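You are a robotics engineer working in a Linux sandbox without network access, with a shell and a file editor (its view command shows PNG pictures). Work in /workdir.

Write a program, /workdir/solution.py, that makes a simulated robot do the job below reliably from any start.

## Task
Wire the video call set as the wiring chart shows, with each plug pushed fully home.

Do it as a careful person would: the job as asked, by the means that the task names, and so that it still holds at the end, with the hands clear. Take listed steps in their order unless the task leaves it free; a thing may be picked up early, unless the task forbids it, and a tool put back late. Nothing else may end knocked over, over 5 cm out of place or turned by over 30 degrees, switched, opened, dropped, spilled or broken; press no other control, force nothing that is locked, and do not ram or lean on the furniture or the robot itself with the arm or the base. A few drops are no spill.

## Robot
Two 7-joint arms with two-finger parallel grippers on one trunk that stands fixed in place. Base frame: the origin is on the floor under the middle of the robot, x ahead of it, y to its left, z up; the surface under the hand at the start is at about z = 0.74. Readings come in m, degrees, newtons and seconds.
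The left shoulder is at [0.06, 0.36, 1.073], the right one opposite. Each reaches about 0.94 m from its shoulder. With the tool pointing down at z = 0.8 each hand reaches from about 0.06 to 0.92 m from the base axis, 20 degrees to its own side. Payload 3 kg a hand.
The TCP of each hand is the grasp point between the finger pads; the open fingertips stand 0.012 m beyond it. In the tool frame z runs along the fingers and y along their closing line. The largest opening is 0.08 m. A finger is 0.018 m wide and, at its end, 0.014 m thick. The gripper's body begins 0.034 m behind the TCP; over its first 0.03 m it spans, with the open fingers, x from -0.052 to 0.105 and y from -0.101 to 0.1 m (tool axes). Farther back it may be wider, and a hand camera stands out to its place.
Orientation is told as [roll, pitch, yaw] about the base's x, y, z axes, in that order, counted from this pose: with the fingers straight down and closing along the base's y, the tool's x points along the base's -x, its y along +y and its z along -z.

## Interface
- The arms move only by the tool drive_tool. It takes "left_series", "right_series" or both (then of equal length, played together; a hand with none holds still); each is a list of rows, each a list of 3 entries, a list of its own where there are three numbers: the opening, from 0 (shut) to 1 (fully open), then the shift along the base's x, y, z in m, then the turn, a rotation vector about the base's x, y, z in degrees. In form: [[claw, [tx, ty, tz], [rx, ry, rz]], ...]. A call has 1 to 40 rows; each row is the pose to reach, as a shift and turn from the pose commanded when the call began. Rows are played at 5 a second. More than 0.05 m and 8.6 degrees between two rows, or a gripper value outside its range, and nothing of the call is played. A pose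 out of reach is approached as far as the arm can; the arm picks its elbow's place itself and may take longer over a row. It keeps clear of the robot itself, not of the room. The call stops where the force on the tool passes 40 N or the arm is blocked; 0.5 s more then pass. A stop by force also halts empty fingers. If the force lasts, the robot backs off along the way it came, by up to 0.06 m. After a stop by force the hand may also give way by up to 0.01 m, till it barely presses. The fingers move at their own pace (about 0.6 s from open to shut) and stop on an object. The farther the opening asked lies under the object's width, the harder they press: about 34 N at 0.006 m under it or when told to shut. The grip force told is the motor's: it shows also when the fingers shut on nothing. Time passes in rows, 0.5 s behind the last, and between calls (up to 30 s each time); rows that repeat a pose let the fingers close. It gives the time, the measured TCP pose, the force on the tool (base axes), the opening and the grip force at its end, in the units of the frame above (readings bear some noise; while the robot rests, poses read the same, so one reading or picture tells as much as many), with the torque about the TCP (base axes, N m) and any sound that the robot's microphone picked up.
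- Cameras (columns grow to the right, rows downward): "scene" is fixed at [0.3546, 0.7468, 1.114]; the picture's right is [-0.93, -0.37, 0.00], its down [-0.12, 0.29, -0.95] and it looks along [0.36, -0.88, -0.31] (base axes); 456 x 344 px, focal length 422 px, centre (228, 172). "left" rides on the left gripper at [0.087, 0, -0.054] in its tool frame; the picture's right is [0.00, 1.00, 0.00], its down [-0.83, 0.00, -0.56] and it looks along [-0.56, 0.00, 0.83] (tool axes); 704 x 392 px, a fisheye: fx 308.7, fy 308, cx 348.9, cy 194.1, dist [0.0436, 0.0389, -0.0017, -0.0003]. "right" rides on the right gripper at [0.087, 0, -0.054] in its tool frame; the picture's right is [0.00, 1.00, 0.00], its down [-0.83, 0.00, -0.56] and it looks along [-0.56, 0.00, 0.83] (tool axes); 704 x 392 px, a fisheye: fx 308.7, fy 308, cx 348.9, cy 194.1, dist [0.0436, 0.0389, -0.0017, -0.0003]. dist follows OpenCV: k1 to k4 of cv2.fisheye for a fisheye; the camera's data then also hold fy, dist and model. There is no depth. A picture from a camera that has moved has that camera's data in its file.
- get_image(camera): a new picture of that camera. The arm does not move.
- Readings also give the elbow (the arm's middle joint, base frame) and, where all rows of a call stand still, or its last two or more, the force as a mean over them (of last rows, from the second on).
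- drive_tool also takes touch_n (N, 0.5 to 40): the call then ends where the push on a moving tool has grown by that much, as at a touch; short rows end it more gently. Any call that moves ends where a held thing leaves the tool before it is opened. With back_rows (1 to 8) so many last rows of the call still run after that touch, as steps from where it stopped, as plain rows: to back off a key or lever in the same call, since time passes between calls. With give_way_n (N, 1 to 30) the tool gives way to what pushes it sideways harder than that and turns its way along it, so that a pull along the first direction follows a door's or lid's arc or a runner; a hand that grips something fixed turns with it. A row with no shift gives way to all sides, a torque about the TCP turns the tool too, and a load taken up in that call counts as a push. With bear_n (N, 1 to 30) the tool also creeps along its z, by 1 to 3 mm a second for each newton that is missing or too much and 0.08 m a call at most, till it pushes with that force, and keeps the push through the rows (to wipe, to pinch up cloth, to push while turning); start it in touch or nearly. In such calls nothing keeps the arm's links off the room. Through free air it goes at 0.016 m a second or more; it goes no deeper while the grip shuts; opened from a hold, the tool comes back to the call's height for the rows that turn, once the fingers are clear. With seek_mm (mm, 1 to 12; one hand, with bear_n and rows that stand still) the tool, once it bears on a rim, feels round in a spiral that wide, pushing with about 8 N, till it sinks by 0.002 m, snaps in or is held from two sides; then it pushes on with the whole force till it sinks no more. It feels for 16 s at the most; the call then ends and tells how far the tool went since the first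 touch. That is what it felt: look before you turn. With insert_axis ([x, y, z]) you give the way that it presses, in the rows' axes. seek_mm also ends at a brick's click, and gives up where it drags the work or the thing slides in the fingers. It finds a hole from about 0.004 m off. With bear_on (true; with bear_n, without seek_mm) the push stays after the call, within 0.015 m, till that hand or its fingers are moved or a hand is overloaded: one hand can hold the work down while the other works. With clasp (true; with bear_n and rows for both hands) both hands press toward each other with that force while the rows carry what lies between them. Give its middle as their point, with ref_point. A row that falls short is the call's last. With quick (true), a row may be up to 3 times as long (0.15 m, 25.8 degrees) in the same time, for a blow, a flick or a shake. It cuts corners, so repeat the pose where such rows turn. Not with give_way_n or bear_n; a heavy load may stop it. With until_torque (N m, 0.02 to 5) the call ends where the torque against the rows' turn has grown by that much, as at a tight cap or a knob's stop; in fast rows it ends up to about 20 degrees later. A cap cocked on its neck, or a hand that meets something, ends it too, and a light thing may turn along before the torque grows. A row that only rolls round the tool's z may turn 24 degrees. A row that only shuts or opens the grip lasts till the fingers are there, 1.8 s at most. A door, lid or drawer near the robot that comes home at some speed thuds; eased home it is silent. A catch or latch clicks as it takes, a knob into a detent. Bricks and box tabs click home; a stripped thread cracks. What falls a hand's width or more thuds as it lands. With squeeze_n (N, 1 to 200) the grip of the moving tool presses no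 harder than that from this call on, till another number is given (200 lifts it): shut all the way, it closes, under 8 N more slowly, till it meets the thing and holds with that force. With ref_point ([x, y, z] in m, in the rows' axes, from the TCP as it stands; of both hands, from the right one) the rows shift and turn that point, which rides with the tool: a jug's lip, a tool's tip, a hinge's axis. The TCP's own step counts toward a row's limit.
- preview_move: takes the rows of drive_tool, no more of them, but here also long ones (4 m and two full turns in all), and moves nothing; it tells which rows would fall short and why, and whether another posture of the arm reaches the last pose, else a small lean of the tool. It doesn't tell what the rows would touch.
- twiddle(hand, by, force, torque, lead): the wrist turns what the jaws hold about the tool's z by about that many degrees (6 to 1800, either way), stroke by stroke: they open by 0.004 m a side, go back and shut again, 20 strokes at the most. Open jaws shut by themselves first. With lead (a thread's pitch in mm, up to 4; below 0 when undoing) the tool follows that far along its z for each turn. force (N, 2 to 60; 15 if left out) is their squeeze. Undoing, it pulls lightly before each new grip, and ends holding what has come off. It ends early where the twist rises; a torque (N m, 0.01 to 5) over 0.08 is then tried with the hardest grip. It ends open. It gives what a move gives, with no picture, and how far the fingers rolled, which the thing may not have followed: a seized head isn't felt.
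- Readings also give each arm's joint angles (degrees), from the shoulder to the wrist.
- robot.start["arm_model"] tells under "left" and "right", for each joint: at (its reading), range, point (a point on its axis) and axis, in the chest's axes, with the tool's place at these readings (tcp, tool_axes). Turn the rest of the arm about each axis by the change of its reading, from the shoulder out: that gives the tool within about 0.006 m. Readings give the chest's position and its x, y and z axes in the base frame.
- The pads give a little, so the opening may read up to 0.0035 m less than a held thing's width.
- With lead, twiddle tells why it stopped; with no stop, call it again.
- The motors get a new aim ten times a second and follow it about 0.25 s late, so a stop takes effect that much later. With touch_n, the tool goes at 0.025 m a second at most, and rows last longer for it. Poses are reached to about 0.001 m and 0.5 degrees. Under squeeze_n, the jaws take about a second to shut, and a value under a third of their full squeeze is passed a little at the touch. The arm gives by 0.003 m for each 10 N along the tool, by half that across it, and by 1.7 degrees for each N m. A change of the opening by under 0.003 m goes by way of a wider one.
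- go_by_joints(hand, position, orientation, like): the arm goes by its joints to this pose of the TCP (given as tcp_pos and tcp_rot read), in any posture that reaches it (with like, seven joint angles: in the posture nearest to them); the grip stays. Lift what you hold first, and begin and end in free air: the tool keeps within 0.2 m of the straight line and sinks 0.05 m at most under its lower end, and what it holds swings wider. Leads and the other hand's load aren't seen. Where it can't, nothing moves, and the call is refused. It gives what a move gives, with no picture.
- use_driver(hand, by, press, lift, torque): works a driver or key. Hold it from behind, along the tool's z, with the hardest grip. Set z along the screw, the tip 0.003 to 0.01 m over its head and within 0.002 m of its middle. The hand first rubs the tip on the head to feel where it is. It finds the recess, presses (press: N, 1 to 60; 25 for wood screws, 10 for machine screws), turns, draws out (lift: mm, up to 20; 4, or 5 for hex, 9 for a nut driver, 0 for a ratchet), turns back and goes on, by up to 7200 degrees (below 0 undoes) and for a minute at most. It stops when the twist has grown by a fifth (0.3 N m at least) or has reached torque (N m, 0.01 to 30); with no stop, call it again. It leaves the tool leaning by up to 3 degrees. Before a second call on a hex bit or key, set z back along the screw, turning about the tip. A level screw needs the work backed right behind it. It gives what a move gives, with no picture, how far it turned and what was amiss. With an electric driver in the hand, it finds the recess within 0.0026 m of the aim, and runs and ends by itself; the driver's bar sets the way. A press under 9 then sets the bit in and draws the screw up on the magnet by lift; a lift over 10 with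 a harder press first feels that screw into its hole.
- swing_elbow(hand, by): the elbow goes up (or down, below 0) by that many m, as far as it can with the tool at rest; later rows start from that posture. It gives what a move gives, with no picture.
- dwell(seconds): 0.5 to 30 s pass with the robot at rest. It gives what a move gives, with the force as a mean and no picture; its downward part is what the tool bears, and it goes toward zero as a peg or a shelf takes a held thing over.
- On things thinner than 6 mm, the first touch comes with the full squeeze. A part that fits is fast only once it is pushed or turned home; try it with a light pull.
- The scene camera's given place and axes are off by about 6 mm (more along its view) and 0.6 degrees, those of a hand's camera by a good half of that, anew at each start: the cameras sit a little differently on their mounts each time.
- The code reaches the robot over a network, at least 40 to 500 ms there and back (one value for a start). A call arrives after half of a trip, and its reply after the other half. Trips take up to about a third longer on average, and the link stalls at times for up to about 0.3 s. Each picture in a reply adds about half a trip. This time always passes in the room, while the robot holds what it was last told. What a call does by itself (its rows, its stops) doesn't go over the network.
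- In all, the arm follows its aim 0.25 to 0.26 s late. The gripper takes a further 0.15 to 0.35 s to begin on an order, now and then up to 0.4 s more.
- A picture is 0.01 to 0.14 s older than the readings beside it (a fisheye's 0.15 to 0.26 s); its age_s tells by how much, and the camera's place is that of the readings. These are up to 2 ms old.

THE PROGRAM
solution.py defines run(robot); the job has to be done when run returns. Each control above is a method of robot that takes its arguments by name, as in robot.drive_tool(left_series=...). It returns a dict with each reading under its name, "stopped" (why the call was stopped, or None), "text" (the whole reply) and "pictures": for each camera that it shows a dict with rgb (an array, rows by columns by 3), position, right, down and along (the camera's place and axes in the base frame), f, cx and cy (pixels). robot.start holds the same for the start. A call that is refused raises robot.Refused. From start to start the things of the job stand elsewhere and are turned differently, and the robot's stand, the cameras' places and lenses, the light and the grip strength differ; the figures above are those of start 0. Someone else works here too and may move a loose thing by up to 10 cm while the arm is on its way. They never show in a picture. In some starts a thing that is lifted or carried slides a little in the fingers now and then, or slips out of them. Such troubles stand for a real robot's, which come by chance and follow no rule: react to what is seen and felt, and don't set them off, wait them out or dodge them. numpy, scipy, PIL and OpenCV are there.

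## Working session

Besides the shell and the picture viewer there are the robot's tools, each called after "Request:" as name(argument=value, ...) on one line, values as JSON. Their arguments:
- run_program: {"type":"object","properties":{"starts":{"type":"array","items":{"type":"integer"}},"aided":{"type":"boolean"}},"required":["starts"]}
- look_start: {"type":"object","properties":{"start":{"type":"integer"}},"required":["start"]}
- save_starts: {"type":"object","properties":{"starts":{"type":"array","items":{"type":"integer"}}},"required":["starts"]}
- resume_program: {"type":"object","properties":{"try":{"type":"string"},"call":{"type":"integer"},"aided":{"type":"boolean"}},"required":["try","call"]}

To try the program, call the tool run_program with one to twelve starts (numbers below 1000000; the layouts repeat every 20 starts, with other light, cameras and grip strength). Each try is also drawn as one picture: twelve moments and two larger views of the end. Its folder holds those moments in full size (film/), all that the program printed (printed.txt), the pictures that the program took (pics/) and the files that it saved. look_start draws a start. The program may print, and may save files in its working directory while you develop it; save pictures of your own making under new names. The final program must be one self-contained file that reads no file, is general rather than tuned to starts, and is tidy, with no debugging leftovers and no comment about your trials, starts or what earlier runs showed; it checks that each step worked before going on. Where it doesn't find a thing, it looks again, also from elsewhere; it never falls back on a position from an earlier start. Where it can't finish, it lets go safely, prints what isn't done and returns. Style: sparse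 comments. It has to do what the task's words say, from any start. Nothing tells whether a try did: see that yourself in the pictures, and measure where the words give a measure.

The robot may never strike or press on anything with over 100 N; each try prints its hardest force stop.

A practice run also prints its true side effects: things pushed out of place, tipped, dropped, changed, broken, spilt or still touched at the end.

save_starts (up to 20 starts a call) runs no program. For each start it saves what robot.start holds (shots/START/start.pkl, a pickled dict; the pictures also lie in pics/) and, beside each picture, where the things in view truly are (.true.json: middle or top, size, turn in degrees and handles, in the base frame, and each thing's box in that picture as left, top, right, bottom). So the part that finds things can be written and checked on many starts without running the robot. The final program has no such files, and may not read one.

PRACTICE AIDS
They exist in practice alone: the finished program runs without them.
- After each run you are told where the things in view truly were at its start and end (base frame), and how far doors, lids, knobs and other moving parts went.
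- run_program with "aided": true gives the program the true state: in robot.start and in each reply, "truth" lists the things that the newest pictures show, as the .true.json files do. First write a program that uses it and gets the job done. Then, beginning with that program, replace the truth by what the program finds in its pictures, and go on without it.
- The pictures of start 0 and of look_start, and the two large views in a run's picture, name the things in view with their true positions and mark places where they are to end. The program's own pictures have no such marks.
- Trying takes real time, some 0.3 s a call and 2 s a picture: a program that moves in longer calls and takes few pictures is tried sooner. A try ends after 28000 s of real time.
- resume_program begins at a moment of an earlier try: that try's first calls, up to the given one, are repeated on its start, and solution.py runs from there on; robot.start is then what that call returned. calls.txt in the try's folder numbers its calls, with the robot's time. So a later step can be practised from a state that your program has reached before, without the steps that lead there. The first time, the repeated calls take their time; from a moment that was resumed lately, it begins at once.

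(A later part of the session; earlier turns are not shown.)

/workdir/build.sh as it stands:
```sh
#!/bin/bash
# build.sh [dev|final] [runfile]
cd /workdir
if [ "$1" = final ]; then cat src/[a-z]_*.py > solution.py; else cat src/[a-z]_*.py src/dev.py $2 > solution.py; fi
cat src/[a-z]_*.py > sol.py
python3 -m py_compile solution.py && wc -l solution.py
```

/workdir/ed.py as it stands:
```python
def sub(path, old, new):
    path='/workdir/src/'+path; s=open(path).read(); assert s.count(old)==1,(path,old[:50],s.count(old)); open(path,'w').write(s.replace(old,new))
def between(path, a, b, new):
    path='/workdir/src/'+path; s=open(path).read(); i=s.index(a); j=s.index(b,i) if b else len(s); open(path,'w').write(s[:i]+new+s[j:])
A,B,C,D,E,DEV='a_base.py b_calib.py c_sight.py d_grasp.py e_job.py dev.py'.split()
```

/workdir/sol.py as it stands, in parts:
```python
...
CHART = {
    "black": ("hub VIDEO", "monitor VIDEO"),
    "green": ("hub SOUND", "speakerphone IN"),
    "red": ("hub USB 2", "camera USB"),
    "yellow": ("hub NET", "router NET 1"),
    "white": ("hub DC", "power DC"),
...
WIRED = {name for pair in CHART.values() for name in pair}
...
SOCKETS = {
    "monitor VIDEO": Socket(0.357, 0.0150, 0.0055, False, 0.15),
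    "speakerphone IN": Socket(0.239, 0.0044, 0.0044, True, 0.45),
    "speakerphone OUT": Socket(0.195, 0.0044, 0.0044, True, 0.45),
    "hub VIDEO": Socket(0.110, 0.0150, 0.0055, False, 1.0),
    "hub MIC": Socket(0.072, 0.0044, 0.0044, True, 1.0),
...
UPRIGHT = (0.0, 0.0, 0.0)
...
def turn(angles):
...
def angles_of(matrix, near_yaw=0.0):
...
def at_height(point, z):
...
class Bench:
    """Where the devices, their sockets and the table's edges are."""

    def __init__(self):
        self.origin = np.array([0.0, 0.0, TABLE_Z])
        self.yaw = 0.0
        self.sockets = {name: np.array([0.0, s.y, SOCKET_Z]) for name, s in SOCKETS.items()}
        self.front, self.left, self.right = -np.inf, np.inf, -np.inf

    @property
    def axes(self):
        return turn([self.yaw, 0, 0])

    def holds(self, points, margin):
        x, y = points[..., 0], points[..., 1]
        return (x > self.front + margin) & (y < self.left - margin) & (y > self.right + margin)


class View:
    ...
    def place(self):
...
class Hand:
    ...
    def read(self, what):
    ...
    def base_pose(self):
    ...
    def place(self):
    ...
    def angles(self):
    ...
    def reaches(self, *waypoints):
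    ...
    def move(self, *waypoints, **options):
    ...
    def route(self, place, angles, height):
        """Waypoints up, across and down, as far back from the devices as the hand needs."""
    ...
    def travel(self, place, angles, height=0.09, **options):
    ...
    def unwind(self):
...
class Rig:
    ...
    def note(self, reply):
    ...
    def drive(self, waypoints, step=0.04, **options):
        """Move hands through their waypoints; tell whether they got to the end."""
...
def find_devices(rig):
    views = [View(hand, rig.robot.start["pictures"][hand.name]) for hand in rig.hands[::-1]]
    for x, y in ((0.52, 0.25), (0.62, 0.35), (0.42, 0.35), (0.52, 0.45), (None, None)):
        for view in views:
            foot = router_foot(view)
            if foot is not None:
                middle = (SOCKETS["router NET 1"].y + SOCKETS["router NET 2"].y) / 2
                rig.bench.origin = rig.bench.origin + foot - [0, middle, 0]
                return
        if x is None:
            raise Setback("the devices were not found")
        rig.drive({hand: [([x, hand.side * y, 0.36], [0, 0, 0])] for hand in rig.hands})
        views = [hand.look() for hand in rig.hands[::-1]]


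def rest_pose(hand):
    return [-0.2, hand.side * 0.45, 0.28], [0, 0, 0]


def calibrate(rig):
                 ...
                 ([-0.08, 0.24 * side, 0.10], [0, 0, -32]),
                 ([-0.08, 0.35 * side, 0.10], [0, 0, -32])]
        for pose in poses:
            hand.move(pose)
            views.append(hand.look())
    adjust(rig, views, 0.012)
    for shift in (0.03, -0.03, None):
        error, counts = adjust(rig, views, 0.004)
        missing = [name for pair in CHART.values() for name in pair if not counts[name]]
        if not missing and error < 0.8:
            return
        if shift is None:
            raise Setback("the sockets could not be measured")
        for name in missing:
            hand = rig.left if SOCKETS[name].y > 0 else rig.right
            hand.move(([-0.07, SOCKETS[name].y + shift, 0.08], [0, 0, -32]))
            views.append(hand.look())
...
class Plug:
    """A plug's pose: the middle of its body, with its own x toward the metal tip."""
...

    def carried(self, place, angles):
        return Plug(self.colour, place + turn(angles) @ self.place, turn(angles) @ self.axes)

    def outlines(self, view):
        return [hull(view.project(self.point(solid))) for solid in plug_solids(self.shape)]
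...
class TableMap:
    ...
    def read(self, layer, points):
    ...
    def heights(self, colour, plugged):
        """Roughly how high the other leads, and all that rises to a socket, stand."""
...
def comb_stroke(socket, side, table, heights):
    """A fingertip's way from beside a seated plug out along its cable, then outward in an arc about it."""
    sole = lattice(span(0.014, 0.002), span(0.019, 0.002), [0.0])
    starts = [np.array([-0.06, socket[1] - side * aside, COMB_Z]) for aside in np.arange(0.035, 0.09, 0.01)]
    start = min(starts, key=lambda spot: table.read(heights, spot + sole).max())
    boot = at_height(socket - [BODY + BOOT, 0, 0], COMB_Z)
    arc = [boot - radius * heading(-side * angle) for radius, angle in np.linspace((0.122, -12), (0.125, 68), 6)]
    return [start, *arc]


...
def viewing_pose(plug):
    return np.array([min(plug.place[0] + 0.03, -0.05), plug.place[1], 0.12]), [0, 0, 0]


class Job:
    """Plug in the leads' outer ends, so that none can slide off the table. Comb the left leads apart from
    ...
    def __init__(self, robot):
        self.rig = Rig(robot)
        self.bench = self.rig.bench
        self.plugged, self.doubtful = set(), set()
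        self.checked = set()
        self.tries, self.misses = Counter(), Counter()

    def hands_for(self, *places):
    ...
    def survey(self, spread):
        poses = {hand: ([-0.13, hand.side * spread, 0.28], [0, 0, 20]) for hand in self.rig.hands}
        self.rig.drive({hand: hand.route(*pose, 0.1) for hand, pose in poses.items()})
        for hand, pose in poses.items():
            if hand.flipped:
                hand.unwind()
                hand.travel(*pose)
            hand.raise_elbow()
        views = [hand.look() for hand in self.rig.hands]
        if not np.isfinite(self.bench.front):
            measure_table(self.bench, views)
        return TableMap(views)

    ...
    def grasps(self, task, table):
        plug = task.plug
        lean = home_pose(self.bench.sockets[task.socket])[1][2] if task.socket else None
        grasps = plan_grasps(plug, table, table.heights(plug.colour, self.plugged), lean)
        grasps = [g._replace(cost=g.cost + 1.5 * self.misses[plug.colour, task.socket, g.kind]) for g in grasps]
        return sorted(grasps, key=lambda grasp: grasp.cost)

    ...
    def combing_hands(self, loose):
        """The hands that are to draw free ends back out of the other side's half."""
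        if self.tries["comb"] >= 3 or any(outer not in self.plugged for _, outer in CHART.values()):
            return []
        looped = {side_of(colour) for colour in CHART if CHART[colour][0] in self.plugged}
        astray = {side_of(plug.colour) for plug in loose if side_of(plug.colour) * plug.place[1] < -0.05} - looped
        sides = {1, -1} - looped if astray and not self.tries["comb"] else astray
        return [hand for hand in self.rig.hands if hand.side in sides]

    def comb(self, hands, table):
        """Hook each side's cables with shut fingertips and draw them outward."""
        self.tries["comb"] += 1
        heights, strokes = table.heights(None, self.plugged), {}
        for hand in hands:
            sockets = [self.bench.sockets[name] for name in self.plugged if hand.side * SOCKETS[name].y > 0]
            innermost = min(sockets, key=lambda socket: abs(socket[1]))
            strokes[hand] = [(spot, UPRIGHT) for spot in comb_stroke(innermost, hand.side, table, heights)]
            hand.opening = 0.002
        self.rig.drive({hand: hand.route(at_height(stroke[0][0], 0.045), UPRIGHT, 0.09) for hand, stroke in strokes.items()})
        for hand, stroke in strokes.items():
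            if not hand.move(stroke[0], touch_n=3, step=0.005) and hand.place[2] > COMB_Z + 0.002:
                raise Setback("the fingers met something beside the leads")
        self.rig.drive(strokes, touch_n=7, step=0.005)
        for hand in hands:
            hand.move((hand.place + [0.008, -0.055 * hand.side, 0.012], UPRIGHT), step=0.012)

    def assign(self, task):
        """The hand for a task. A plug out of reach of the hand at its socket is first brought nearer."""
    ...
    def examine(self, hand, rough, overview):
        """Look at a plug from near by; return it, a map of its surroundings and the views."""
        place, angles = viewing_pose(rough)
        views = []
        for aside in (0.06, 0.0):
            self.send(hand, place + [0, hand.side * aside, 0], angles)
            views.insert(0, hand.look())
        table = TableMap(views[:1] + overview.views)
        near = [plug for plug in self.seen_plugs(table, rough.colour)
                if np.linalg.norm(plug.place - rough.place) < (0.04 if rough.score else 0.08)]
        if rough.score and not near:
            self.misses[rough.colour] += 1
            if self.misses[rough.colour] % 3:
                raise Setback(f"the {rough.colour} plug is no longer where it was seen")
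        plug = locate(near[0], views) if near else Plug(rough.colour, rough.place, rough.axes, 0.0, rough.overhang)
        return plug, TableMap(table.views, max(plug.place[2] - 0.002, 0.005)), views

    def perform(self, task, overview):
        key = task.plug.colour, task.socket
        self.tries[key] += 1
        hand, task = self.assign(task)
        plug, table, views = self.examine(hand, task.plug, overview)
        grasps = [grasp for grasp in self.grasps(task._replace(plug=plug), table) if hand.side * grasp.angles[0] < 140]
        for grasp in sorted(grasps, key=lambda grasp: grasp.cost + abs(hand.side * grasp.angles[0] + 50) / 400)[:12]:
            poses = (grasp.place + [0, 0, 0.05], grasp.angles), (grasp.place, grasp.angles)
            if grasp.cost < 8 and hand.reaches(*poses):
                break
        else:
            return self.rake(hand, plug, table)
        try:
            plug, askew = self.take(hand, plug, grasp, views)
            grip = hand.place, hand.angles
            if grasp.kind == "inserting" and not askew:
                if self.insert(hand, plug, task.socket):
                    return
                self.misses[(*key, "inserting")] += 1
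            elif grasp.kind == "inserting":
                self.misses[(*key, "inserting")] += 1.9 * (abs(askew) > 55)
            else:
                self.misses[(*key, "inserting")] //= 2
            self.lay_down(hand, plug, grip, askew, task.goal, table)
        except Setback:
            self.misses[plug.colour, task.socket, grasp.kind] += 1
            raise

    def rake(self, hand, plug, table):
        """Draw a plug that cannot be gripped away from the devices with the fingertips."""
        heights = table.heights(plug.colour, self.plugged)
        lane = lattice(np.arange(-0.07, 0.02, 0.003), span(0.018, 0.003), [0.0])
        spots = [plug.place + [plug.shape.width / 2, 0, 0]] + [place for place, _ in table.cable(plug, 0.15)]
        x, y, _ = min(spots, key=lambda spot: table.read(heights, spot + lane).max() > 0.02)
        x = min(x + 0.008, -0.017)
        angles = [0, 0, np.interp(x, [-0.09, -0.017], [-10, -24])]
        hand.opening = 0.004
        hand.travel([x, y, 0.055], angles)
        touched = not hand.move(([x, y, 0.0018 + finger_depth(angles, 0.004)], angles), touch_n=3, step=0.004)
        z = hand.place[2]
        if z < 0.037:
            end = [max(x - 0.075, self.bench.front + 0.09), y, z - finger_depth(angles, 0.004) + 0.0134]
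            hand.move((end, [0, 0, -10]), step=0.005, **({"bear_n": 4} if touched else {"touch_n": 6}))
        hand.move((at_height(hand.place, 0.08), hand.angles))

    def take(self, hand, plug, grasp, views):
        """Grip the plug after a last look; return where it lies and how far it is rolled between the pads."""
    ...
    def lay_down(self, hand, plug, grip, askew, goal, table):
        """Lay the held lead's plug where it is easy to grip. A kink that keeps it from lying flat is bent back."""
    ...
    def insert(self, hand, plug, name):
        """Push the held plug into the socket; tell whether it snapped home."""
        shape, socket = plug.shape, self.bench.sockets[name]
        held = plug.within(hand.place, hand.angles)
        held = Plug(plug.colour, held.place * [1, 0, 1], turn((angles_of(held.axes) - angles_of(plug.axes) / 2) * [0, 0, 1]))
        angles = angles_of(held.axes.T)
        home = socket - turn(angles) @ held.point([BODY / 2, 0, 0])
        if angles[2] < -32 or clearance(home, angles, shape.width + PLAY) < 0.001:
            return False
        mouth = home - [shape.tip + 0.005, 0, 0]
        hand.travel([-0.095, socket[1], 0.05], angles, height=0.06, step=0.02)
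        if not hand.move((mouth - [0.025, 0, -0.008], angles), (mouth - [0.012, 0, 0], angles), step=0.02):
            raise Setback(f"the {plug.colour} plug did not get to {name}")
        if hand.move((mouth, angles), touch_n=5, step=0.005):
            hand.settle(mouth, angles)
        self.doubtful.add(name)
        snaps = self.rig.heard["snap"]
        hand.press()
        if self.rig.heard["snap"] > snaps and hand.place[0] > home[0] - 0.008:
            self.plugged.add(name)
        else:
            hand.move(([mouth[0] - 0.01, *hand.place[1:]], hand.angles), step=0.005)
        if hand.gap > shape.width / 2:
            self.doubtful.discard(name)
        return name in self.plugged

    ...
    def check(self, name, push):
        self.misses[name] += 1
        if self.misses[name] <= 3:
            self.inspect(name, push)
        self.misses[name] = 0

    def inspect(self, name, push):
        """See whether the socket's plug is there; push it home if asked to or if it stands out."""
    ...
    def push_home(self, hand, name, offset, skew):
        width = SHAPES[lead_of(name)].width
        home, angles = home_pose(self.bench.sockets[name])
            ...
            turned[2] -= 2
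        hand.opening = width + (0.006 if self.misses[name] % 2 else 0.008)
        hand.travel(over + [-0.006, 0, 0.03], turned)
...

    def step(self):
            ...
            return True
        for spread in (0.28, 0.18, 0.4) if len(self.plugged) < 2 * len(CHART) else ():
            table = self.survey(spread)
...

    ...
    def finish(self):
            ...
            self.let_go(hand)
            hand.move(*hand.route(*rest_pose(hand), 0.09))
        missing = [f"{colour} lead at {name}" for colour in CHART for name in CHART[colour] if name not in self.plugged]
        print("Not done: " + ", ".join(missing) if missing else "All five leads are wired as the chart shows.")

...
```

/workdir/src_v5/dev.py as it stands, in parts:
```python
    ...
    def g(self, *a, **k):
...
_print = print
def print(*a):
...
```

```bash
cd /workdir && cat > _p.py <<'EOF'
from ed import *
sub(D,'''    """A fingertip's way from beside a seated plug out along its cable, then outward in an arc about it."""''',
'''    """A fingertip's way from beside a seated plug out along its cable, then outward in an arc about it.

    The arc narrows by as much cable as winds on the finger, so that the plug is not pulled.
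    """''')
sub(D,'np.linspace((0.122, -12), (0.125, 68), 6)','np.linspace((0.132, -12), (0.113, 64), 6)')
sub(C,'''    def carried(self, place, angles):
        return Plug(self.colour, place + turn(angles) @ self.place, turn(angles) @ self.axes)

''','')
sub(A,'''    def holds(self, points, margin):''','''    @property
    def has_edges(self):
        return np.isfinite(self.front)

    def holds(self, points, margin):''')
sub(B,"missing = [name for pair in CHART.values() for name in pair if not counts[name]]","missing = [name for name in SOCKETS if name in WIRED and not counts[name]]")
sub(B,"return [-0.2, hand.side * 0.45, 0.28], [0, 0, 0]","return [-0.2, hand.side * 0.45, 0.28], UPRIGHT")
sub(B,"[([x, hand.side * y, 0.36], [0, 0, 0])]","[([x, hand.side * y, 0.36], UPRIGHT)]")
sub(E,"plug.place[1], 0.12]), [0, 0, 0]","plug.place[1], 0.12]), UPRIGHT")
sub(E,"if not np.isfinite(self.bench.front):","if not self.bench.has_edges:")
sub(E,'''        self.plugged, self.doubtful = set(), set()
        self.checked = set()
        self.tries, self.misses = Counter(), Counter()
''','''        self.plugged, self.doubtful, self.checked = set(), set(), set()
        self.combings = 0
        self.tries = Counter()          # by lead and socket
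        self.failed_grasps = Counter()  # by lead, socket and kind of grasp
        self.failed_looks = Counter()   # by lead
        self.failed_checks = Counter()  # by socket
''')
sub(E,'''        grasps = [g._replace(cost=g.cost + 1.5 * self.misses[plug.colour, task.socket, g.kind]) for g in grasps]
''','''        grasps = [grasp._replace(cost=grasp.cost + 1.5 * self.failed_grasps[plug.colour, task.socket, grasp.kind])
                  for grasp in grasps]
''')
sub(E,'if self.tries["comb"] >= 3 or','if self.combings >= 3 or')
sub(E,'if astray and not self.tries["comb"] else','if astray and not self.combings else')
sub(E,'self.tries["comb"] += 1','self.combings += 1')
sub(E,'''        heights, strokes = table.heights(None, self.plugged), {}
''','''        heights, approaches, strokes = table.heights(None, self.plugged), {}, {}
''')
sub(E,'''            strokes[hand] = [(spot, UPRIGHT) for spot in comb_stroke(innermost, hand.side, table, heights)]
            hand.opening = 0.002
        self.rig.drive({hand: hand.route(at_height(stroke[0][0], 0.045), UPRIGHT, 0.09) for hand, stroke in strokes.items()})
''','''            spots = comb_stroke(innermost, hand.side, table, heights)
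            approaches[hand] = hand.route(at_height(spots[0], 0.045), UPRIGHT, 0.09)
            strokes[hand] = [(spot, UPRIGHT) for spot in spots]
            hand.opening = 0.002
        self.rig.drive(approaches)
''')
sub(E,'''            self.misses[rough.colour] += 1
            if self.misses[rough.colour] % 3:''','''            self.failed_looks[rough.colour] += 1
            if self.failed_looks[rough.colour] % 3:''')
between(E,'    def perform(self','    def rake(self','''    def choose_grasp(self, hand, task, table):
        """The best grasp within the range of this hand's wrist, if there is one."""
        grasps = [grasp for grasp in self.grasps(task, table) if hand.side * grasp.angles[0] < 140]
        grasps.sort(key=lambda grasp: grasp.cost + abs(hand.side * grasp.angles[0] + 50) / 400)
        for grasp in grasps[:12]:
            poses = (grasp.place + [0, 0, 0.05], grasp.angles), (grasp.place, grasp.angles)
            if grasp.cost < 8 and hand.reaches(*poses):
                return grasp
        return None

    def perform(self, task, overview):
        """Plug the plug in or, if it cannot be held fit for that, leave it lying better."""
        colour = task.plug.colour
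        direct = colour, task.socket, "inserting"
        self.tries[colour, task.socket] += 1
        hand, task = self.assign(task)
        plug, table, views = self.examine(hand, task.plug, overview)
        grasp = self.choose_grasp(hand, task._replace(plug=plug), table)
        if not grasp:
            self.rake(hand, plug, table)
            return
        try:
            plug, askew = self.take(hand, plug, grasp, views)
            grip = hand.place, hand.angles
            if grasp.kind != "inserting":
                self.failed_grasps[direct] //= 3
            elif abs(askew) > 55:
                self.failed_grasps[direct] += 2
            elif not askew:
                if self.insert(hand, plug, task.socket):
                    return
                self.failed_grasps[direct] += 1
            self.lay_down(hand, plug, grip, askew, task.goal, table)
        except Setback:
            self.failed_grasps[colour, task.socket, grasp.kind] += 1
            raise

''')
sub(E,'''        held = Plug(plug.colour, held.place * [1, 0, 1], turn((angles_of(held.axes) - angles_of(plug.axes) / 2) * [0, 0, 1]))
''','''        pitch = angles_of(held.axes)[2] - angles_of(plug.axes)[2] / 2
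        held = Plug(plug.colour, held.place * [1, 0, 1], turn([0, 0, pitch]))  # the pads centre and square it
''')
sub(E,'''        self.misses[name] += 1
        if self.misses[name] <= 3:
            self.inspect(name, push)
        self.misses[name] = 0
''','''        try:
            if self.failed_checks[name] < 3:
                self.inspect(name, push)
        except (Setback, self.rig.robot.Refused):
            self.failed_checks[name] += 1
            raise
        self.failed_checks[name] = 0
''')
sub(E,"(0.006 if self.misses[name] % 2 else 0.008)","(0.008 if self.failed_checks[name] % 2 else 0.006)")
sub(E,"if len(self.plugged) < 2 * len(CHART) else ():","if self.plugged != WIRED else ():")
sub(E,'''            hand.move(*hand.route(*rest_pose(hand), 0.09))
        missing''','''            if self.bench.has_edges:
                hand.move(*hand.route(*rest_pose(hand), 0.09))
        missing''')
EOF
python3 _p.py && ./build.sh dev && python3 mock.py 8; grep -c . /tmp/mock/log.txt; grep -A12 CRASH /tmp/mock/log.txt; grep -n misses src/[c-e]_*.py; python3 - <<'EOF'
import ast,re
from collections import Counter
s=open('/workdir/sol.py').read()
w=Counter(re.findall(r'[A-Za-z_]\w*',s))
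t=ast.parse(s)
names={n.name for n in ast.walk(t) if isinstance(n,(ast.FunctionDef,ast.ClassDef))}|{n.id for n in ast.walk(t) if isinstance(n,ast.Name)}|{a.asname or a.name for n in ast.walk(t) if isinstance(n,(ast.Import,ast.ImportFrom)) for a in n.names}
print([n for n in names if w[n]==1 and n not in dir(__builtins__)])
for f in ast.walk(t):
    if isinstance(f,ast.FunctionDef):
        st={n.id for n in ast.walk(f) if isinstance(n,ast.Name) and isinstance(n.ctx,ast.Store)}|{a.arg for a in f.args.args}
        ld={n.id for n in ast.walk(f) if isinstance(n,ast.Name) and isinstance(n.ctx,ast.Load)}
        if st-ld-{'_','self'}: print(f.name,st-ld-{'_','self'})
print(max(map(len,s.split('\n'))))
EOF
```

```text
1417 solution.py
All five leads are wired as the chart shows.
351
['run']
120
```

```bash
cd /workdir && cat > t7.py <<'EOF'


def run(robot):
    job = Job(robot); rig = job.rig
    find_devices(rig)
    for hand in rig.hands:
        hand.travel([-0.3, hand.side * 0.3, 0.32], UPRIGHT)
        j = hand.read("joint angles")
        _print(hand.name, "before", j)
        try:
            rig.note(robot.go_by_joints(hand=hand.name, position=hand.read("tcp_pos").tolist(), orientation=[0, 0, 0], like=[j[0], j[1], j[2], j[3], j[4] + 170, -j[5], j[6] - 170]))
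        except robot.Refused as e:
            _print("refused", e)
        hand.aim = hand.base_pose()[:2]
        _print("flipped", hand.flipped, hand.read("joint angles"))
        hand.unwind()
        _print("after", hand.flipped, hand.read("joint angles"), hand.place, rig.reply["stopped"])
        hand.travel(*rest_pose(hand))
        _print(hand.place, hand.angles)
EOF
./build.sh dev t7.py
```

```text
1436 solution.py
```

Request:
run_program(starts=[0])

```text
start 0: the program ran to its end; ended at 23 s after 10 calls; force stops 0; side effects: none; picture: runs/024_start0/film.png
truly, at the start (base frame, m): black lead middle [0.739, 0.013, 0.743]; black plug middle [0.766, -0.246, 0.746], turned -174.0 degrees; black plug middle [0.713, 0.274, 0.746], turned 6.0 degrees; green lead middle [0.614, 0.022, 0.743]; green plug middle [0.609, -0.242, 0.746], turned 178.0 degrees; green plug middle [0.619, 0.286, 0.746], turned -1.0 degrees; red lead middle [0.677, -0.024, 0.743]; red plug middle [0.676, 0.238, 0.746], turned 0.0 degrees; red plug middle [0.677, -0.285, 0.746], turned -180.0 degrees; yellow lead middle [0.553, -0.117, 0.743]; yellow plug middle [0.586, 0.143, 0.746], turned -8.0 degrees; yellow plug middle [0.533, -0.38, 0.746], turned 177.0 degrees; white lead middle [0.547, 0.009, 0.744]; white plug middle [0.542, 0.266, 0.746], turned -1.0 degrees; white plug middle [0.643, -0.218, 0.747], turned -132.0 degrees
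truly, at the end (base frame, m): black lead middle [0.739, 0.013, 0.743]; black plug middle [0.766, -0.246, 0.746], turned -174.0 degrees; black plug middle [0.713, 0.274, 0.746], turned 6.0 degrees; green lead middle [0.614, 0.022, 0.743]; green plug middle [0.609, -0.242, 0.746], turned 178.0 degrees; green plug middle [0.619, 0.286, 0.746], turned -1.0 degrees; red lead middle [0.677, -0.024, 0.743]; red plug middle [0.676, 0.238, 0.746], turned 0.0 degrees; red plug middle [0.677, -0.285, 0.746], turned -180.0 degrees; yellow lead middle [0.553, -0.117, 0.743]; yellow plug middle [0.586, 0.143, 0.746], turned -8.0 degrees; yellow plug middle [0.533, -0.38, 0.746], turned 177.0 degrees; white lead middle [0.547, 0.009, 0.744]; white plug middle [0.542, 0.266, 0.746], turned -1.0 degrees; white plug middle [0.643, -0.218, 0.747], turned -132.0 degrees
left before [  4.5 -17.1   2.  139.    0.7  58.    6. ]
flipped False [-70.1 -49.   65.6 135.6  45.1  75.4 -29. ]
after False [  2.9 -17.3   3.4 139.    1.3  58.1   5.6] [-0.2996  0.3007  0.3208] None
[-0.2008  0.4507  0.2796] [ 0.0998 -0.1    -0.1   ]
right before [  5.5 -17.    3.2 139.    1.1  58.    8.1]
flipped False [-70.6 -53.6  66.6 135.   48.6  78.9 -29.2]
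after False [  5.3 -16.8   3.6 138.7   1.2  58.    7.9] [-0.3    -0.2994  0.3195] None
[-0.2021 -0.4508  0.2793] [-0.3002  0.1     0.1   ]
```

```bash
cd /workdir && ./build.sh dev && cp solution.py sol_v6.py && rm -rf src_v6 && cp -r src src_v6
```

```text
1417 solution.py
```

Request:
run_program(starts=[61,64,66,67,68,69,72,73,74,77,78,79])

```text
start 61: the program ran to its end; ended at 1173 s after 523 calls; force stops 0; side effects: none; picture: runs/025_start61/film.png
truly, at the start (base frame, m): black lead middle [0.658, 0.163, 0.743]; black plug middle [0.663, -0.098, 0.746], turned -179.0 degrees; black plug middle [0.652, 0.425, 0.746], turned 1.0 degrees; green lead middle [0.584, 0.097, 0.743]; green plug middle [0.581, -0.167, 0.746], turned 179.0 degrees; green plug middle [0.588, 0.361, 0.746], turned -1.0 degrees; red lead middle [0.73, -0.209, 0.743]; red plug middle [0.72, 0.052, 0.746], turned 2.0 degrees; red plug middle [0.739, -0.471, 0.746], turned -178.0 degrees; yellow lead middle [0.609, -0.1, 0.743]; yellow plug middle [0.647, 0.161, 0.746], turned -8.0 degrees; yellow plug middle [0.57, -0.36, 0.746], turned 172.0 degrees; white lead middle [0.54, -0.005, 0.743]; white plug middle [0.528, 0.256, 0.746], turned 2.0 degrees; white plug middle [0.551, -0.267, 0.746], turned -178.0 degrees
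truly, at the end (base frame, m): black lead middle [0.602, 0.232, 0.75]; black plug middle [0.73, 0.118, 0.766], turned -90.0 degrees; black plug middle [0.73, 0.365, 0.765], turned -90.0 degrees; green lead middle [0.608, 0.168, 0.75]; green plug middle [0.733, 0.044, 0.766], turned -90.0 degrees; green plug middle [0.733, 0.247, 0.766], turned -90.0 degrees; red lead middle [0.621, -0.153, 0.752]; red plug middle [0.73, -0.028, 0.766], turned -90.0 degrees; red plug middle [0.73, -0.185, 0.766], turned -89.0 degrees; yellow lead middle [0.633, -0.186, 0.75]; yellow plug middle [0.732, -0.064, 0.766], turned -90.0 degrees; yellow plug middle [0.732, -0.269, 0.766], turned -90.0 degrees; white lead middle [0.635, -0.249, 0.753]; white plug middle [0.73, -0.1, 0.767], turned -90.0 degrees; white plug middle [0.731, -0.395, 0.766], turned -90.0 degrees
All five leads are wired as the chart shows.

start 64: the program ran to its end; ended at 1286 s after 620 calls; force stops 0; side effects: none; picture: runs/025_start64/film.png
truly, at the start (base frame, m): black lead middle [0.712, 0.124, 0.743]; black plug middle [0.708, -0.137, 0.746], turned 180.0 degrees; black plug middle [0.715, 0.386, 0.746], turned -1.0 degrees; green lead middle [0.66, 0.048, 0.743]; green plug middle [0.704, -0.209, 0.746], turned -162.0 degrees; green plug middle [0.649, 0.311, 0.746], turned 5.0 degrees; red lead middle [0.671, -0.068, 0.744]; red plug middle [0.616, 0.188, 0.746], turned 10.0 degrees; red plug middle [0.725, -0.323, 0.746], turned -167.0 degrees; yellow lead middle [0.6, -0.204, 0.744]; yellow plug middle [0.508, 0.038, 0.747], turned 28.0 degrees; yellow plug middle [0.618, -0.462, 0.746], turned 177.0 degrees; white lead middle [0.578, -0.124, 0.743]; white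 plug middle [0.578, 0.138, 0.746], turned 0.0 degrees; white plug middle [0.58, -0.386, 0.746], turned -180.0 degrees
truly, at the end (base frame, m): black lead middle [0.608, 0.221, 0.751]; black plug middle [0.73, 0.118, 0.766], turned -90.0 degrees; black plug middle [0.73, 0.365, 0.766], turned -90.0 degrees; green lead middle [0.614, 0.181, 0.752]; green plug middle [0.733, 0.044, 0.766], turned -90.0 degrees; green plug middle [0.733, 0.247, 0.766], turned -90.0 degrees; red lead middle [0.612, -0.143, 0.752]; red plug middle [0.73, -0.028, 0.766], turned -90.0 degrees; red plug middle [0.73, -0.185, 0.766], turned -90.0 degrees; yellow lead middle [0.606, -0.18, 0.751]; yellow plug middle [0.732, -0.064, 0.766], turned -90.0 degrees; yellow plug middle [0.732, -0.269, 0.766], turned -90.0 degrees; white lead middle [0.613, -0.238, 0.752]; white plug middle [0.731, -0.101, 0.767], turned -88.0 degrees; white plug middle [0.731, -0.395, 0.766], turned -90.0 degrees
All five leads are wired as the chart shows.

start 66: the program ran to its end; ended at 1122 s after 547 calls; force stops 0; side effects: none; picture: runs/025_start66/film.png
truly, at the start (base frame, m): black lead middle [0.662, -0.101, 0.743]; black plug middle [0.714, -0.358, 0.746], turned -168.0 degrees; black plug middle [0.621, 0.157, 0.746], turned 6.0 degrees; green lead middle [0.596, 0.024, 0.743]; green plug middle [0.572, -0.239, 0.746], turned 176.0 degrees; green plug middle [0.62, 0.287, 0.746], turned -5.0 degrees; red lead middle [0.579, -0.109, 0.745]; red plug middle [0.558, 0.146, 0.746], turned -10.0 degrees; red plug middle [0.648, -0.359, 0.746], turned -166.0 degrees; yellow lead middle [0.615, -0.231, 0.745]; yellow plug middle [0.651, 0.024, 0.748], turned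 -18.0 degrees; yellow plug middle [0.601, -0.491, 0.746], turned 173.0 degrees; white lead middle [0.472, -0.153, 0.743]; white plug middle [0.468, 0.108, 0.746], turned 1.0 degrees; white plug middle [0.476, -0.415, 0.746], turned -179.0 degrees
truly, at the end (base frame, m): black lead middle [0.604, 0.132, 0.749]; black plug middle [0.73, 0.018, 0.766], turned -90.0 degrees; black plug middle [0.73, 0.265, 0.766], turned -90.0 degrees; green lead middle [0.604, 0.064, 0.752]; green plug middle [0.733, -0.056, 0.766], turned -90.0 degrees; green plug middle [0.733, 0.147, 0.766], turned -90.0 degrees; red lead middle [0.618, -0.258, 0.752]; red plug middle [0.731, -0.128, 0.766], turned -90.0 degrees; red plug middle [0.73, -0.285, 0.766], turned -90.0 degrees; yellow lead middle [0.603, -0.276, 0.751]; yellow plug middle [0.732, -0.164, 0.766], turned -90.0 degrees; yellow plug middle [0.732, -0.369, 0.766], turned -90.0 degrees; white lead middle [0.614, -0.334, 0.752]; white plug middle [0.731, -0.2, 0.766], turned -90.0 degrees; white plug middle [0.731, -0.495, 0.766], turned -90.0 degrees
All five leads are wired as the chart shows.

start 67: the program ran to its end; ended at 974 s after 457 calls; force stops 0; side effects: none; picture: runs/025_start67/film.png
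truly, at the start (base frame, m): black lead middle [0.667, 0.017, 0.743]; black plug middle [0.668, -0.24, 0.746], turned 167.0 degrees; black plug middle [0.631, 0.274, 0.746], turned 2.0 degrees; green lead middle [0.594, 0.037, 0.743]; green plug middle [0.599, -0.227, 0.746], turned -179.0 degrees; green plug middle [0.589, 0.301, 0.746], turned 1.0 degrees; red lead middle [0.629, -0.112, 0.743]; red plug middle [0.604, 0.147, 0.746], turned 2.0 degrees; red plug middle [0.655, -0.371, 0.746], turned -179.0 degrees; yellow lead middle [0.573, -0.208, 0.743]; yellow plug middle [0.563, 0.055, 0.746], turned 2.0 degrees; yellow plug middle [0.583, -0.471, 0.746], turned -178.0 degrees; white lead middle [0.524, -0.044, 0.743]; white plug middle [0.549, 0.216, 0.746], turned -5.0 degrees; white plug middle [0.499, -0.305, 0.746], turned 175.0 degrees
truly, at the end (base frame, m): black lead middle [0.603, 0.187, 0.751]; black plug middle [0.73, 0.068, 0.766], turned -90.0 degrees; black plug middle [0.73, 0.315, 0.766], turned -90.0 degrees; green lead middle [0.606, 0.116, 0.753]; green plug middle [0.733, -0.006, 0.766], turned -90.0 degrees; green plug middle [0.733, 0.197, 0.766], turned -90.0 degrees; red lead middle [0.604, -0.181, 0.752]; red plug middle [0.731, -0.078, 0.766], turned -90.0 degrees; red plug middle [0.73, -0.235, 0.766], turned -90.0 degrees; yellow lead middle [0.599, -0.213, 0.751]; yellow plug middle [0.732, -0.114, 0.766], turned -90.0 degrees; yellow plug middle [0.733, -0.319, 0.766], turned -90.0 degrees; white lead middle [0.61, -0.296, 0.753]; white plug middle [0.731, -0.15, 0.765], turned -90.0 degrees; white plug middle [0.73, -0.445, 0.767], turned -90.0 degrees
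All five leads are wired as the chart shows.

start 68: the program ran to its end; ended at 1064 s after 514 calls; force stops 1, the hardest at 40 N; side effects: none; picture: runs/025_start68/film.png
truly, at the start (base frame, m): black lead middle [0.65, 0.029, 0.743]; black plug middle [0.646, -0.231, 0.746], turned -179.0 degrees; black plug middle [0.65, 0.289, 0.746], turned 2.0 degrees; green lead middle [0.634, 0.162, 0.744]; green plug middle [0.687, -0.094, 0.746], turned -163.0 degrees; green plug middle [0.617, 0.426, 0.746], turned 3.0 degrees; red lead middle [0.55, -0.094, 0.744]; red plug middle [0.575, 0.166, 0.746], turned -5.0 degrees; red plug middle [0.513, -0.353, 0.746], turned 168.0 degrees; yellow lead middle [0.512, -0.206, 0.743]; yellow plug middle [0.474, 0.055, 0.746], turned 8.0 degrees; yellow plug middle [0.549, -0.467, 0.746], turned -172.0 degrees; white lead middle [0.462, 0.034, 0.743]; white plug middle [0.459, 0.295, 0.746], turned 1.0 degrees; white plug middle [0.464, -0.228, 0.746], turned -179.0 degrees
truly, at the end (base frame, m): black lead middle [0.554, 0.177, 0.752]; black plug middle [0.68, 0.068, 0.767], turned -90.0 degrees; black plug middle [0.68, 0.315, 0.766], turned -90.0 degrees; green lead middle [0.557, 0.124, 0.755]; green plug middle [0.683, -0.006, 0.766], turned 90.0 degrees; green plug middle [0.683, 0.197, 0.766], turned 90.0 degrees; red lead middle [0.562, -0.2, 0.753]; red plug middle [0.68, -0.078, 0.766], turned -90.0 degrees; red plug middle [0.68, -0.235, 0.766], turned -90.0 degrees; yellow lead middle [0.554, -0.208, 0.752]; yellow plug middle [0.682, -0.114, 0.766], turned -90.0 degrees; yellow plug middle [0.682, -0.319, 0.767], turned -90.0 degrees; white lead middle [0.561, -0.294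, 0.753]; white plug middle [0.681, -0.15, 0.767], turned -90.0 degrees; white plug middle [0.681, -0.445, 0.765], turned -90.0 degrees
All five leads are wired as the chart shows.

start 69: the program ran to its end; ended at 1126 s after 579 calls; force stops 1, the hardest at 40 N; side effects: none; picture: runs/025_start69/film.png
truly, at the start (base frame, m): black lead middle [0.659, 0.025, 0.744]; black plug middle [0.682, -0.233, 0.746], turned -172.0 degrees; black plug middle [0.641, 0.284, 0.746], turned 3.0 degrees; green lead middle [0.583, 0.084, 0.743]; green plug middle [0.585, -0.18, 0.746], turned -179.0 degrees; green plug middle [0.58, 0.348, 0.746], turned 1.0 degrees; red lead middle [0.669, -0.021, 0.745]; red plug middle [0.707, 0.236, 0.746], turned -10.0 degrees; red plug middle [0.619, -0.276, 0.746], turned 161.0 degrees; yellow lead middle [0.562, -0.18, 0.743]; yellow plug middle [0.52, 0.08, 0.746], turned 9.0 degrees; yellow plug middle [0.604, -0.44, 0.746], turned -171.0 degrees; white lead middle [0.477, -0.025, 0.743]; white plug middle [0.485, 0.236, 0.746], turned -2.0 degrees; white plug middle [0.468, -0.287, 0.746], turned 178.0 degrees
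truly, at the end (base frame, m): black lead middle [0.605, 0.23, 0.75]; black plug middle [0.73, 0.118, 0.766], turned -90.0 degrees; black plug middle [0.73, 0.365, 0.766], turned -90.0 degrees; green lead middle [0.599, 0.148, 0.752]; green plug middle [0.733, 0.044, 0.766], turned -90.0 degrees; green plug middle [0.733, 0.247, 0.766], turned -90.0 degrees; red lead middle [0.613, -0.151, 0.754]; red plug middle [0.73, -0.028, 0.766], turned -90.0 degrees; red plug middle [0.73, -0.185, 0.766], turned -90.0 degrees; yellow lead middle [0.605, -0.159, 0.753]; yellow plug middle [0.732, -0.064, 0.766], turned -90.0 degrees; yellow plug middle [0.733, -0.269, 0.766], turned -90.0 degrees; white lead middle [0.612, -0.238, 0.752]; white plug middle [0.731, -0.1, 0.765], turned -91.0 degrees; white plug middle [0.731, -0.395, 0.766], turned -90.0 degrees
All five leads are wired as the chart shows.

start 72: the program ran to its end; ended at 1085 s after 507 calls; force stops 1, the hardest at 40 N; side effects: none; picture: runs/025_start72/film.png
truly, at the start (base frame, m): black lead middle [0.732, 0.183, 0.743]; black plug middle [0.738, -0.078, 0.746], turned -179.0 degrees; black plug middle [0.725, 0.445, 0.746], turned 1.0 degrees; green lead middle [0.654, 0.152, 0.744]; green plug middle [0.655, -0.112, 0.746], turned 176.0 degrees; green plug middle [0.635, 0.416, 0.746], turned 3.0 degrees; red lead middle [0.672, -0.097, 0.746]; red plug middle [0.674, 0.161, 0.746], turned -7.0 degrees; red plug middle [0.687, -0.357, 0.746], turned -177.0 degrees; yellow lead middle [0.667, -0.008, 0.743]; yellow plug middle [0.599, 0.242, 0.746], turned 8.0 degrees; yellow plug middle [0.729, -0.26, 0.746], turned -176.0 degrees; white lead middle [0.538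, 0.031, 0.743]; white plug middle [0.532, 0.292, 0.746], turned 1.0 degrees; white plug middle [0.543, -0.231, 0.746], turned -179.0 degrees
truly, at the end (base frame, m): black lead middle [0.652, 0.241, 0.75]; black plug middle [0.78, 0.118, 0.766], turned -90.0 degrees; black plug middle [0.78, 0.365, 0.765], turned -90.0 degrees; green lead middle [0.66, 0.174, 0.752]; green plug middle [0.783, 0.044, 0.766], turned -90.0 degrees; green plug middle [0.783, 0.247, 0.766], turned -90.0 degrees; red lead middle [0.658, -0.141, 0.751]; red plug middle [0.78, -0.028, 0.766], turned -90.0 degrees; red plug middle [0.78, -0.185, 0.766], turned -90.0 degrees; yellow lead middle [0.655, -0.177, 0.751]; yellow plug middle [0.782, -0.064, 0.766], turned -89.0 degrees; yellow plug middle [0.783, -0.269, 0.766], turned -90.0 degrees; white lead middle [0.662, -0.245, 0.752]; white plug middle [0.781, -0.1, 0.766], turned -90.0 degrees; white plug middle [0.781, -0.395, 0.766], turned -90.0 degrees
All five leads are wired as the chart shows.

start 73: the program ran to its end; ended at 1235 s after 495 calls; force stops 0; side effects: none; picture: runs/025_start73/film.png
truly, at the start (base frame, m): black lead middle [0.649, 0.011, 0.743]; black plug middle [0.664, -0.25, 0.746], turned -177.0 degrees; black plug middle [0.634, 0.272, 0.746], turned 3.0 degrees; green lead middle [0.56, 0.105, 0.743]; green plug middle [0.585, -0.157, 0.746], turned -175.0 degrees; green plug middle [0.535, 0.368, 0.746], turned 5.0 degrees; red lead middle [0.617, -0.078, 0.743]; red plug middle [0.623, 0.183, 0.746], turned -1.0 degrees; red plug middle [0.611, -0.34, 0.746], turned 179.0 degrees; yellow lead middle [0.561, -0.202, 0.743]; yellow plug middle [0.533, 0.06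, 0.746], turned 6.0 degrees; yellow plug middle [0.589, -0.464, 0.746], turned -174.0 degrees; white lead middle [0.484, -0.04, 0.743]; white plug middle [0.494, 0.222, 0.746], turned -2.0 degrees; white plug middle [0.473, -0.301, 0.746], turned 178.0 degrees
truly, at the end (base frame, m): black lead middle [0.603, 0.189, 0.752]; black plug middle [0.73, 0.068, 0.766], turned -90.0 degrees; black plug middle [0.73, 0.315, 0.767], turned -90.0 degrees; green lead middle [0.612, 0.127, 0.751]; green plug middle [0.733, -0.006, 0.766], turned -90.0 degrees; green plug middle [0.733, 0.197, 0.765], turned -90.0 degrees; red lead middle [0.614, -0.198, 0.753]; red plug middle [0.73, -0.078, 0.767], turned -90.0 degrees; red plug middle [0.73, -0.235, 0.766], turned -89.0 degrees; yellow lead middle [0.604, -0.213, 0.752]; yellow plug middle [0.732, -0.114, 0.767], turned -89.0 degrees; yellow plug middle [0.732, -0.319, 0.766], turned -90.0 degrees; white lead middle [0.61, -0.296, 0.755]; white plug middle [0.73, -0.15, 0.767], turned -89.0 degrees; white plug middle [0.731, -0.445, 0.767], turned -90.0 degrees
All five leads are wired as the chart shows.

start 74: the program ran to its end; ended at 1055 s after 484 calls; force stops 0; side effects: none; picture: runs/025_start74/film.png
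truly, at the start (base frame, m): black lead middle [0.726, -0.03, 0.743]; black plug middle [0.715, -0.291, 0.746], turned 178.0 degrees; black plug middle [0.737, 0.231, 0.746], turned -2.0 degrees; green lead middle [0.66, 0.094, 0.743]; green plug middle [0.635, -0.169, 0.746], turned 174.0 degrees; green plug middle [0.686, 0.357, 0.746], turned -6.0 degrees; red lead middle [0.686, -0.101, 0.743]; red plug middle [0.687, 0.16, 0.746], turned 0.0 degrees; red plug middle [0.685, -0.363, 0.746], turned 180.0 degrees; yellow lead middle [0.587, -0.226, 0.743]; yellow plug middle [0.595, 0.037, 0.746], turned -2.0 degrees; yellow plug middle [0.579, -0.49, 0.746], turned 178.0 degrees; white lead middle [0.563, 0.033, 0.743]; white plug middle [0.585, 0.294, 0.746], turned -5.0 degrees; white plug middle [0.541, -0.228, 0.746], turned 175.0 degrees
truly, at the end (base frame, m): black lead middle [0.653, 0.188, 0.751]; black plug middle [0.78, 0.068, 0.767], turned -90.0 degrees; black plug middle [0.78, 0.315, 0.766], turned -90.0 degrees; green lead middle [0.657, 0.118, 0.752]; green plug middle [0.783, -0.006, 0.766], turned -90.0 degrees; green plug middle [0.783, 0.197, 0.766], turned -90.0 degrees; red lead middle [0.664, -0.193, 0.751]; red plug middle [0.78, -0.078, 0.766], turned -90.0 degrees; red plug middle [0.78, -0.235, 0.766], turned -90.0 degrees; yellow lead middle [0.654, -0.23, 0.751]; yellow plug middle [0.782, -0.114, 0.766], turned -90.0 degrees; yellow plug middle [0.783, -0.319, 0.766], turned -90.0 degrees; white lead middle [0.66, -0.295, 0.754]; white plug middle [0.781, -0.15, 0.766], turned -90.0 degrees; white plug middle [0.781, -0.445, 0.767], turned -90.0 degrees
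All five leads are wired as the chart shows.

start 77: the program ran to its end; ended at 1041 s after 504 calls; force stops 0; side effects: none; picture: runs/025_start77/film.png
truly, at the start (base frame, m): black lead middle [0.738, 0.17, 0.744]; black plug middle [0.681, -0.084, 0.746], turned 162.0 degrees; black plug middle [0.751, 0.428, 0.746], turned 6.0 degrees; green lead middle [0.616, 0.018, 0.743]; green plug middle [0.602, -0.245, 0.746], turned 177.0 degrees; green plug middle [0.629, 0.282, 0.746], turned -3.0 degrees; red lead middle [0.726, -0.031, 0.743]; red plug middle [0.692, 0.226, 0.746], turned 3.0 degrees; red plug middle [0.754, -0.289, 0.746], turned 180.0 degrees; yellow lead middle [0.585, -0.126, 0.743]; yellow plug middle [0.575, 0.137, 0.746], turned 4.0 degrees; yellow plug middle [0.57, -0.389, 0.746], turned 175.0 degrees; white lead middle [0.553, 0.021, 0.743]; white plug middle [0.543, 0.282, 0.746], turned 2.0 degrees; white plug middle [0.563, -0.241, 0.746], turned -178.0 degrees
truly, at the end (base frame, m): black lead middle [0.653, 0.234, 0.75]; black plug middle [0.78, 0.118, 0.767], turned -90.0 degrees; black plug middle [0.78, 0.365, 0.766], turned -90.0 degrees; green lead middle [0.657, 0.17, 0.752]; green plug middle [0.783, 0.044, 0.766], turned -90.0 degrees; green plug middle [0.783, 0.247, 0.766], turned -90.0 degrees; red lead middle [0.662, -0.144, 0.751]; red plug middle [0.781, -0.028, 0.766], turned -90.0 degrees; red plug middle [0.78, -0.185, 0.766], turned -90.0 degrees; yellow lead middle [0.654, -0.16, 0.751]; yellow plug middle [0.782, -0.064, 0.766], turned -89.0 degrees; yellow plug middle [0.782, -0.269, 0.766], turned -90.0 degrees; white lead middle [0.66, -0.245, 0.755]; white plug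 middle [0.781, -0.1, 0.767], turned -89.0 degrees; white plug middle [0.781, -0.395, 0.767], turned -90.0 degrees
All five leads are wired as the chart shows.

start 78: the program ran to its end; ended at 1198 s after 583 calls; force stops 0; side effects: none; picture: runs/025_start78/film.png
truly, at the start (base frame, m): black lead middle [0.656, 0.147, 0.743]; black plug middle [0.668, -0.114, 0.746], turned -177.0 degrees; black plug middle [0.643, 0.409, 0.746], turned 3.0 degrees; green lead middle [0.579, 0.14, 0.743]; green plug middle [0.552, -0.122, 0.746], turned 174.0 degrees; green plug middle [0.606, 0.403, 0.746], turned -6.0 degrees; red lead middle [0.601, -0.024, 0.744]; red plug middle [0.577, 0.237, 0.746], turned 7.0 degrees; red plug middle [0.616, -0.285, 0.746], turned -177.0 degrees; yellow lead middle [0.501, -0.004, 0.743]; yellow plug middle [0.474, 0.258, 0.746], turned 6.0 degrees; yellow plug middle [0.527, -0.266, 0.746], turned -174.0 degrees; white lead middle [0.427, -0.074, 0.743]; white plug middle [0.426, 0.187, 0.746], turned 0.0 degrees; white plug middle [0.427, -0.336, 0.746], turned -180.0 degrees
truly, at the end (base frame, m): black lead middle [0.558, 0.271, 0.751]; black plug middle [0.68, 0.168, 0.766], turned -90.0 degrees; black plug middle [0.68, 0.415, 0.766], turned -90.0 degrees; green lead middle [0.565, 0.232, 0.752]; green plug middle [0.683, 0.094, 0.766], turned -90.0 degrees; green plug middle [0.683, 0.297, 0.766], turned -90.0 degrees; red lead middle [0.561, -0.089, 0.752]; red plug middle [0.68, 0.022, 0.766], turned -90.0 degrees; red plug middle [0.68, -0.135, 0.766], turned -90.0 degrees; yellow lead middle [0.554, -0.116, 0.749]; yellow plug middle [0.683, -0.014, 0.766], turned -90.0 degrees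; yellow plug middle [0.683, -0.219, 0.766], turned -90.0 degrees; white lead middle [0.561, -0.197, 0.753]; white plug middle [0.681, -0.05, 0.767], turned -90.0 degrees; white plug middle [0.681, -0.345, 0.767], turned -90.0 degrees
All five leads are wired as the chart shows.

start 79: the program ran to its end; ended at 306 s after 350 calls; force stops 0; side effects: none; picture: runs/025_start79/film.png
truly, at the start (base frame, m): black lead middle [0.672, 0.129, 0.743]; black plug middle [0.686, -0.132, 0.746], turned -177.0 degrees; black plug middle [0.658, 0.391, 0.746], turned 3.0 degrees; green lead middle [0.539, 0.137, 0.743]; green plug middle [0.561, -0.126, 0.746], turned -175.0 degrees; green plug middle [0.516, 0.4, 0.746], turned 5.0 degrees; red lead middle [0.593, 0.091, 0.743]; red plug middle [0.552, 0.349, 0.746], turned 9.0 degrees; red plug middle [0.63, -0.167, 0.746], turned -172.0 degrees; yellow lead middle [0.58, -0.02, 0.743]; yellow plug middle [0.561, 0.242, 0.746], turned 1.0 degrees; yellow plug middle [0.605, -0.283, 0.746], turned -176.0 degrees; white lead middle [0.49, -0.012, 0.743]; white plug middle [0.475, 0.249, 0.746], turned 3.0 degrees; white plug middle [0.504, -0.274, 0.746], turned -177.0 degrees
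truly, at the end (base frame, m): black lead middle [0.672, 0.129, 0.743]; black plug middle [0.686, -0.132, 0.746], turned -177.0 degrees; black plug middle [0.658, 0.391, 0.746], turned 3.0 degrees; green lead middle [0.539, 0.137, 0.743]; green plug middle [0.561, -0.126, 0.746], turned -175.0 degrees; green plug middle [0.516, 0.4, 0.746], turned 5.0 degrees; red lead middle [0.593, 0.091, 0.743]; red plug middle [0.552, 0.349, 0.746], turned 9.0 degrees; red plug middle [0.63, -0.167, 0.746], turned -172.0 degrees; yellow lead middle [0.58, -0.02, 0.743]; yellow plug middle [0.561, 0.242, 0.746], turned 1.0 degrees; yellow plug middle [0.605, -0.283, 0.746], turned -176.0 degrees; white lead middle [0.49, -0.012, 0.743]; white plug middle [0.475, 0.249, 0.746], turned 3.0 degrees; white plug middle [0.504, -0.274, 0.746], turned -177.0 degrees
Not done: black lead at hub VIDEO, black lead at monitor VIDEO, green lead at hub SOUND, green lead at speakerphone IN, red lead at hub USB 2, red lead at camera USB, yellow lead at hub NET, yellow lead at router NET 1, white lead at hub DC, white lead at power DC
```

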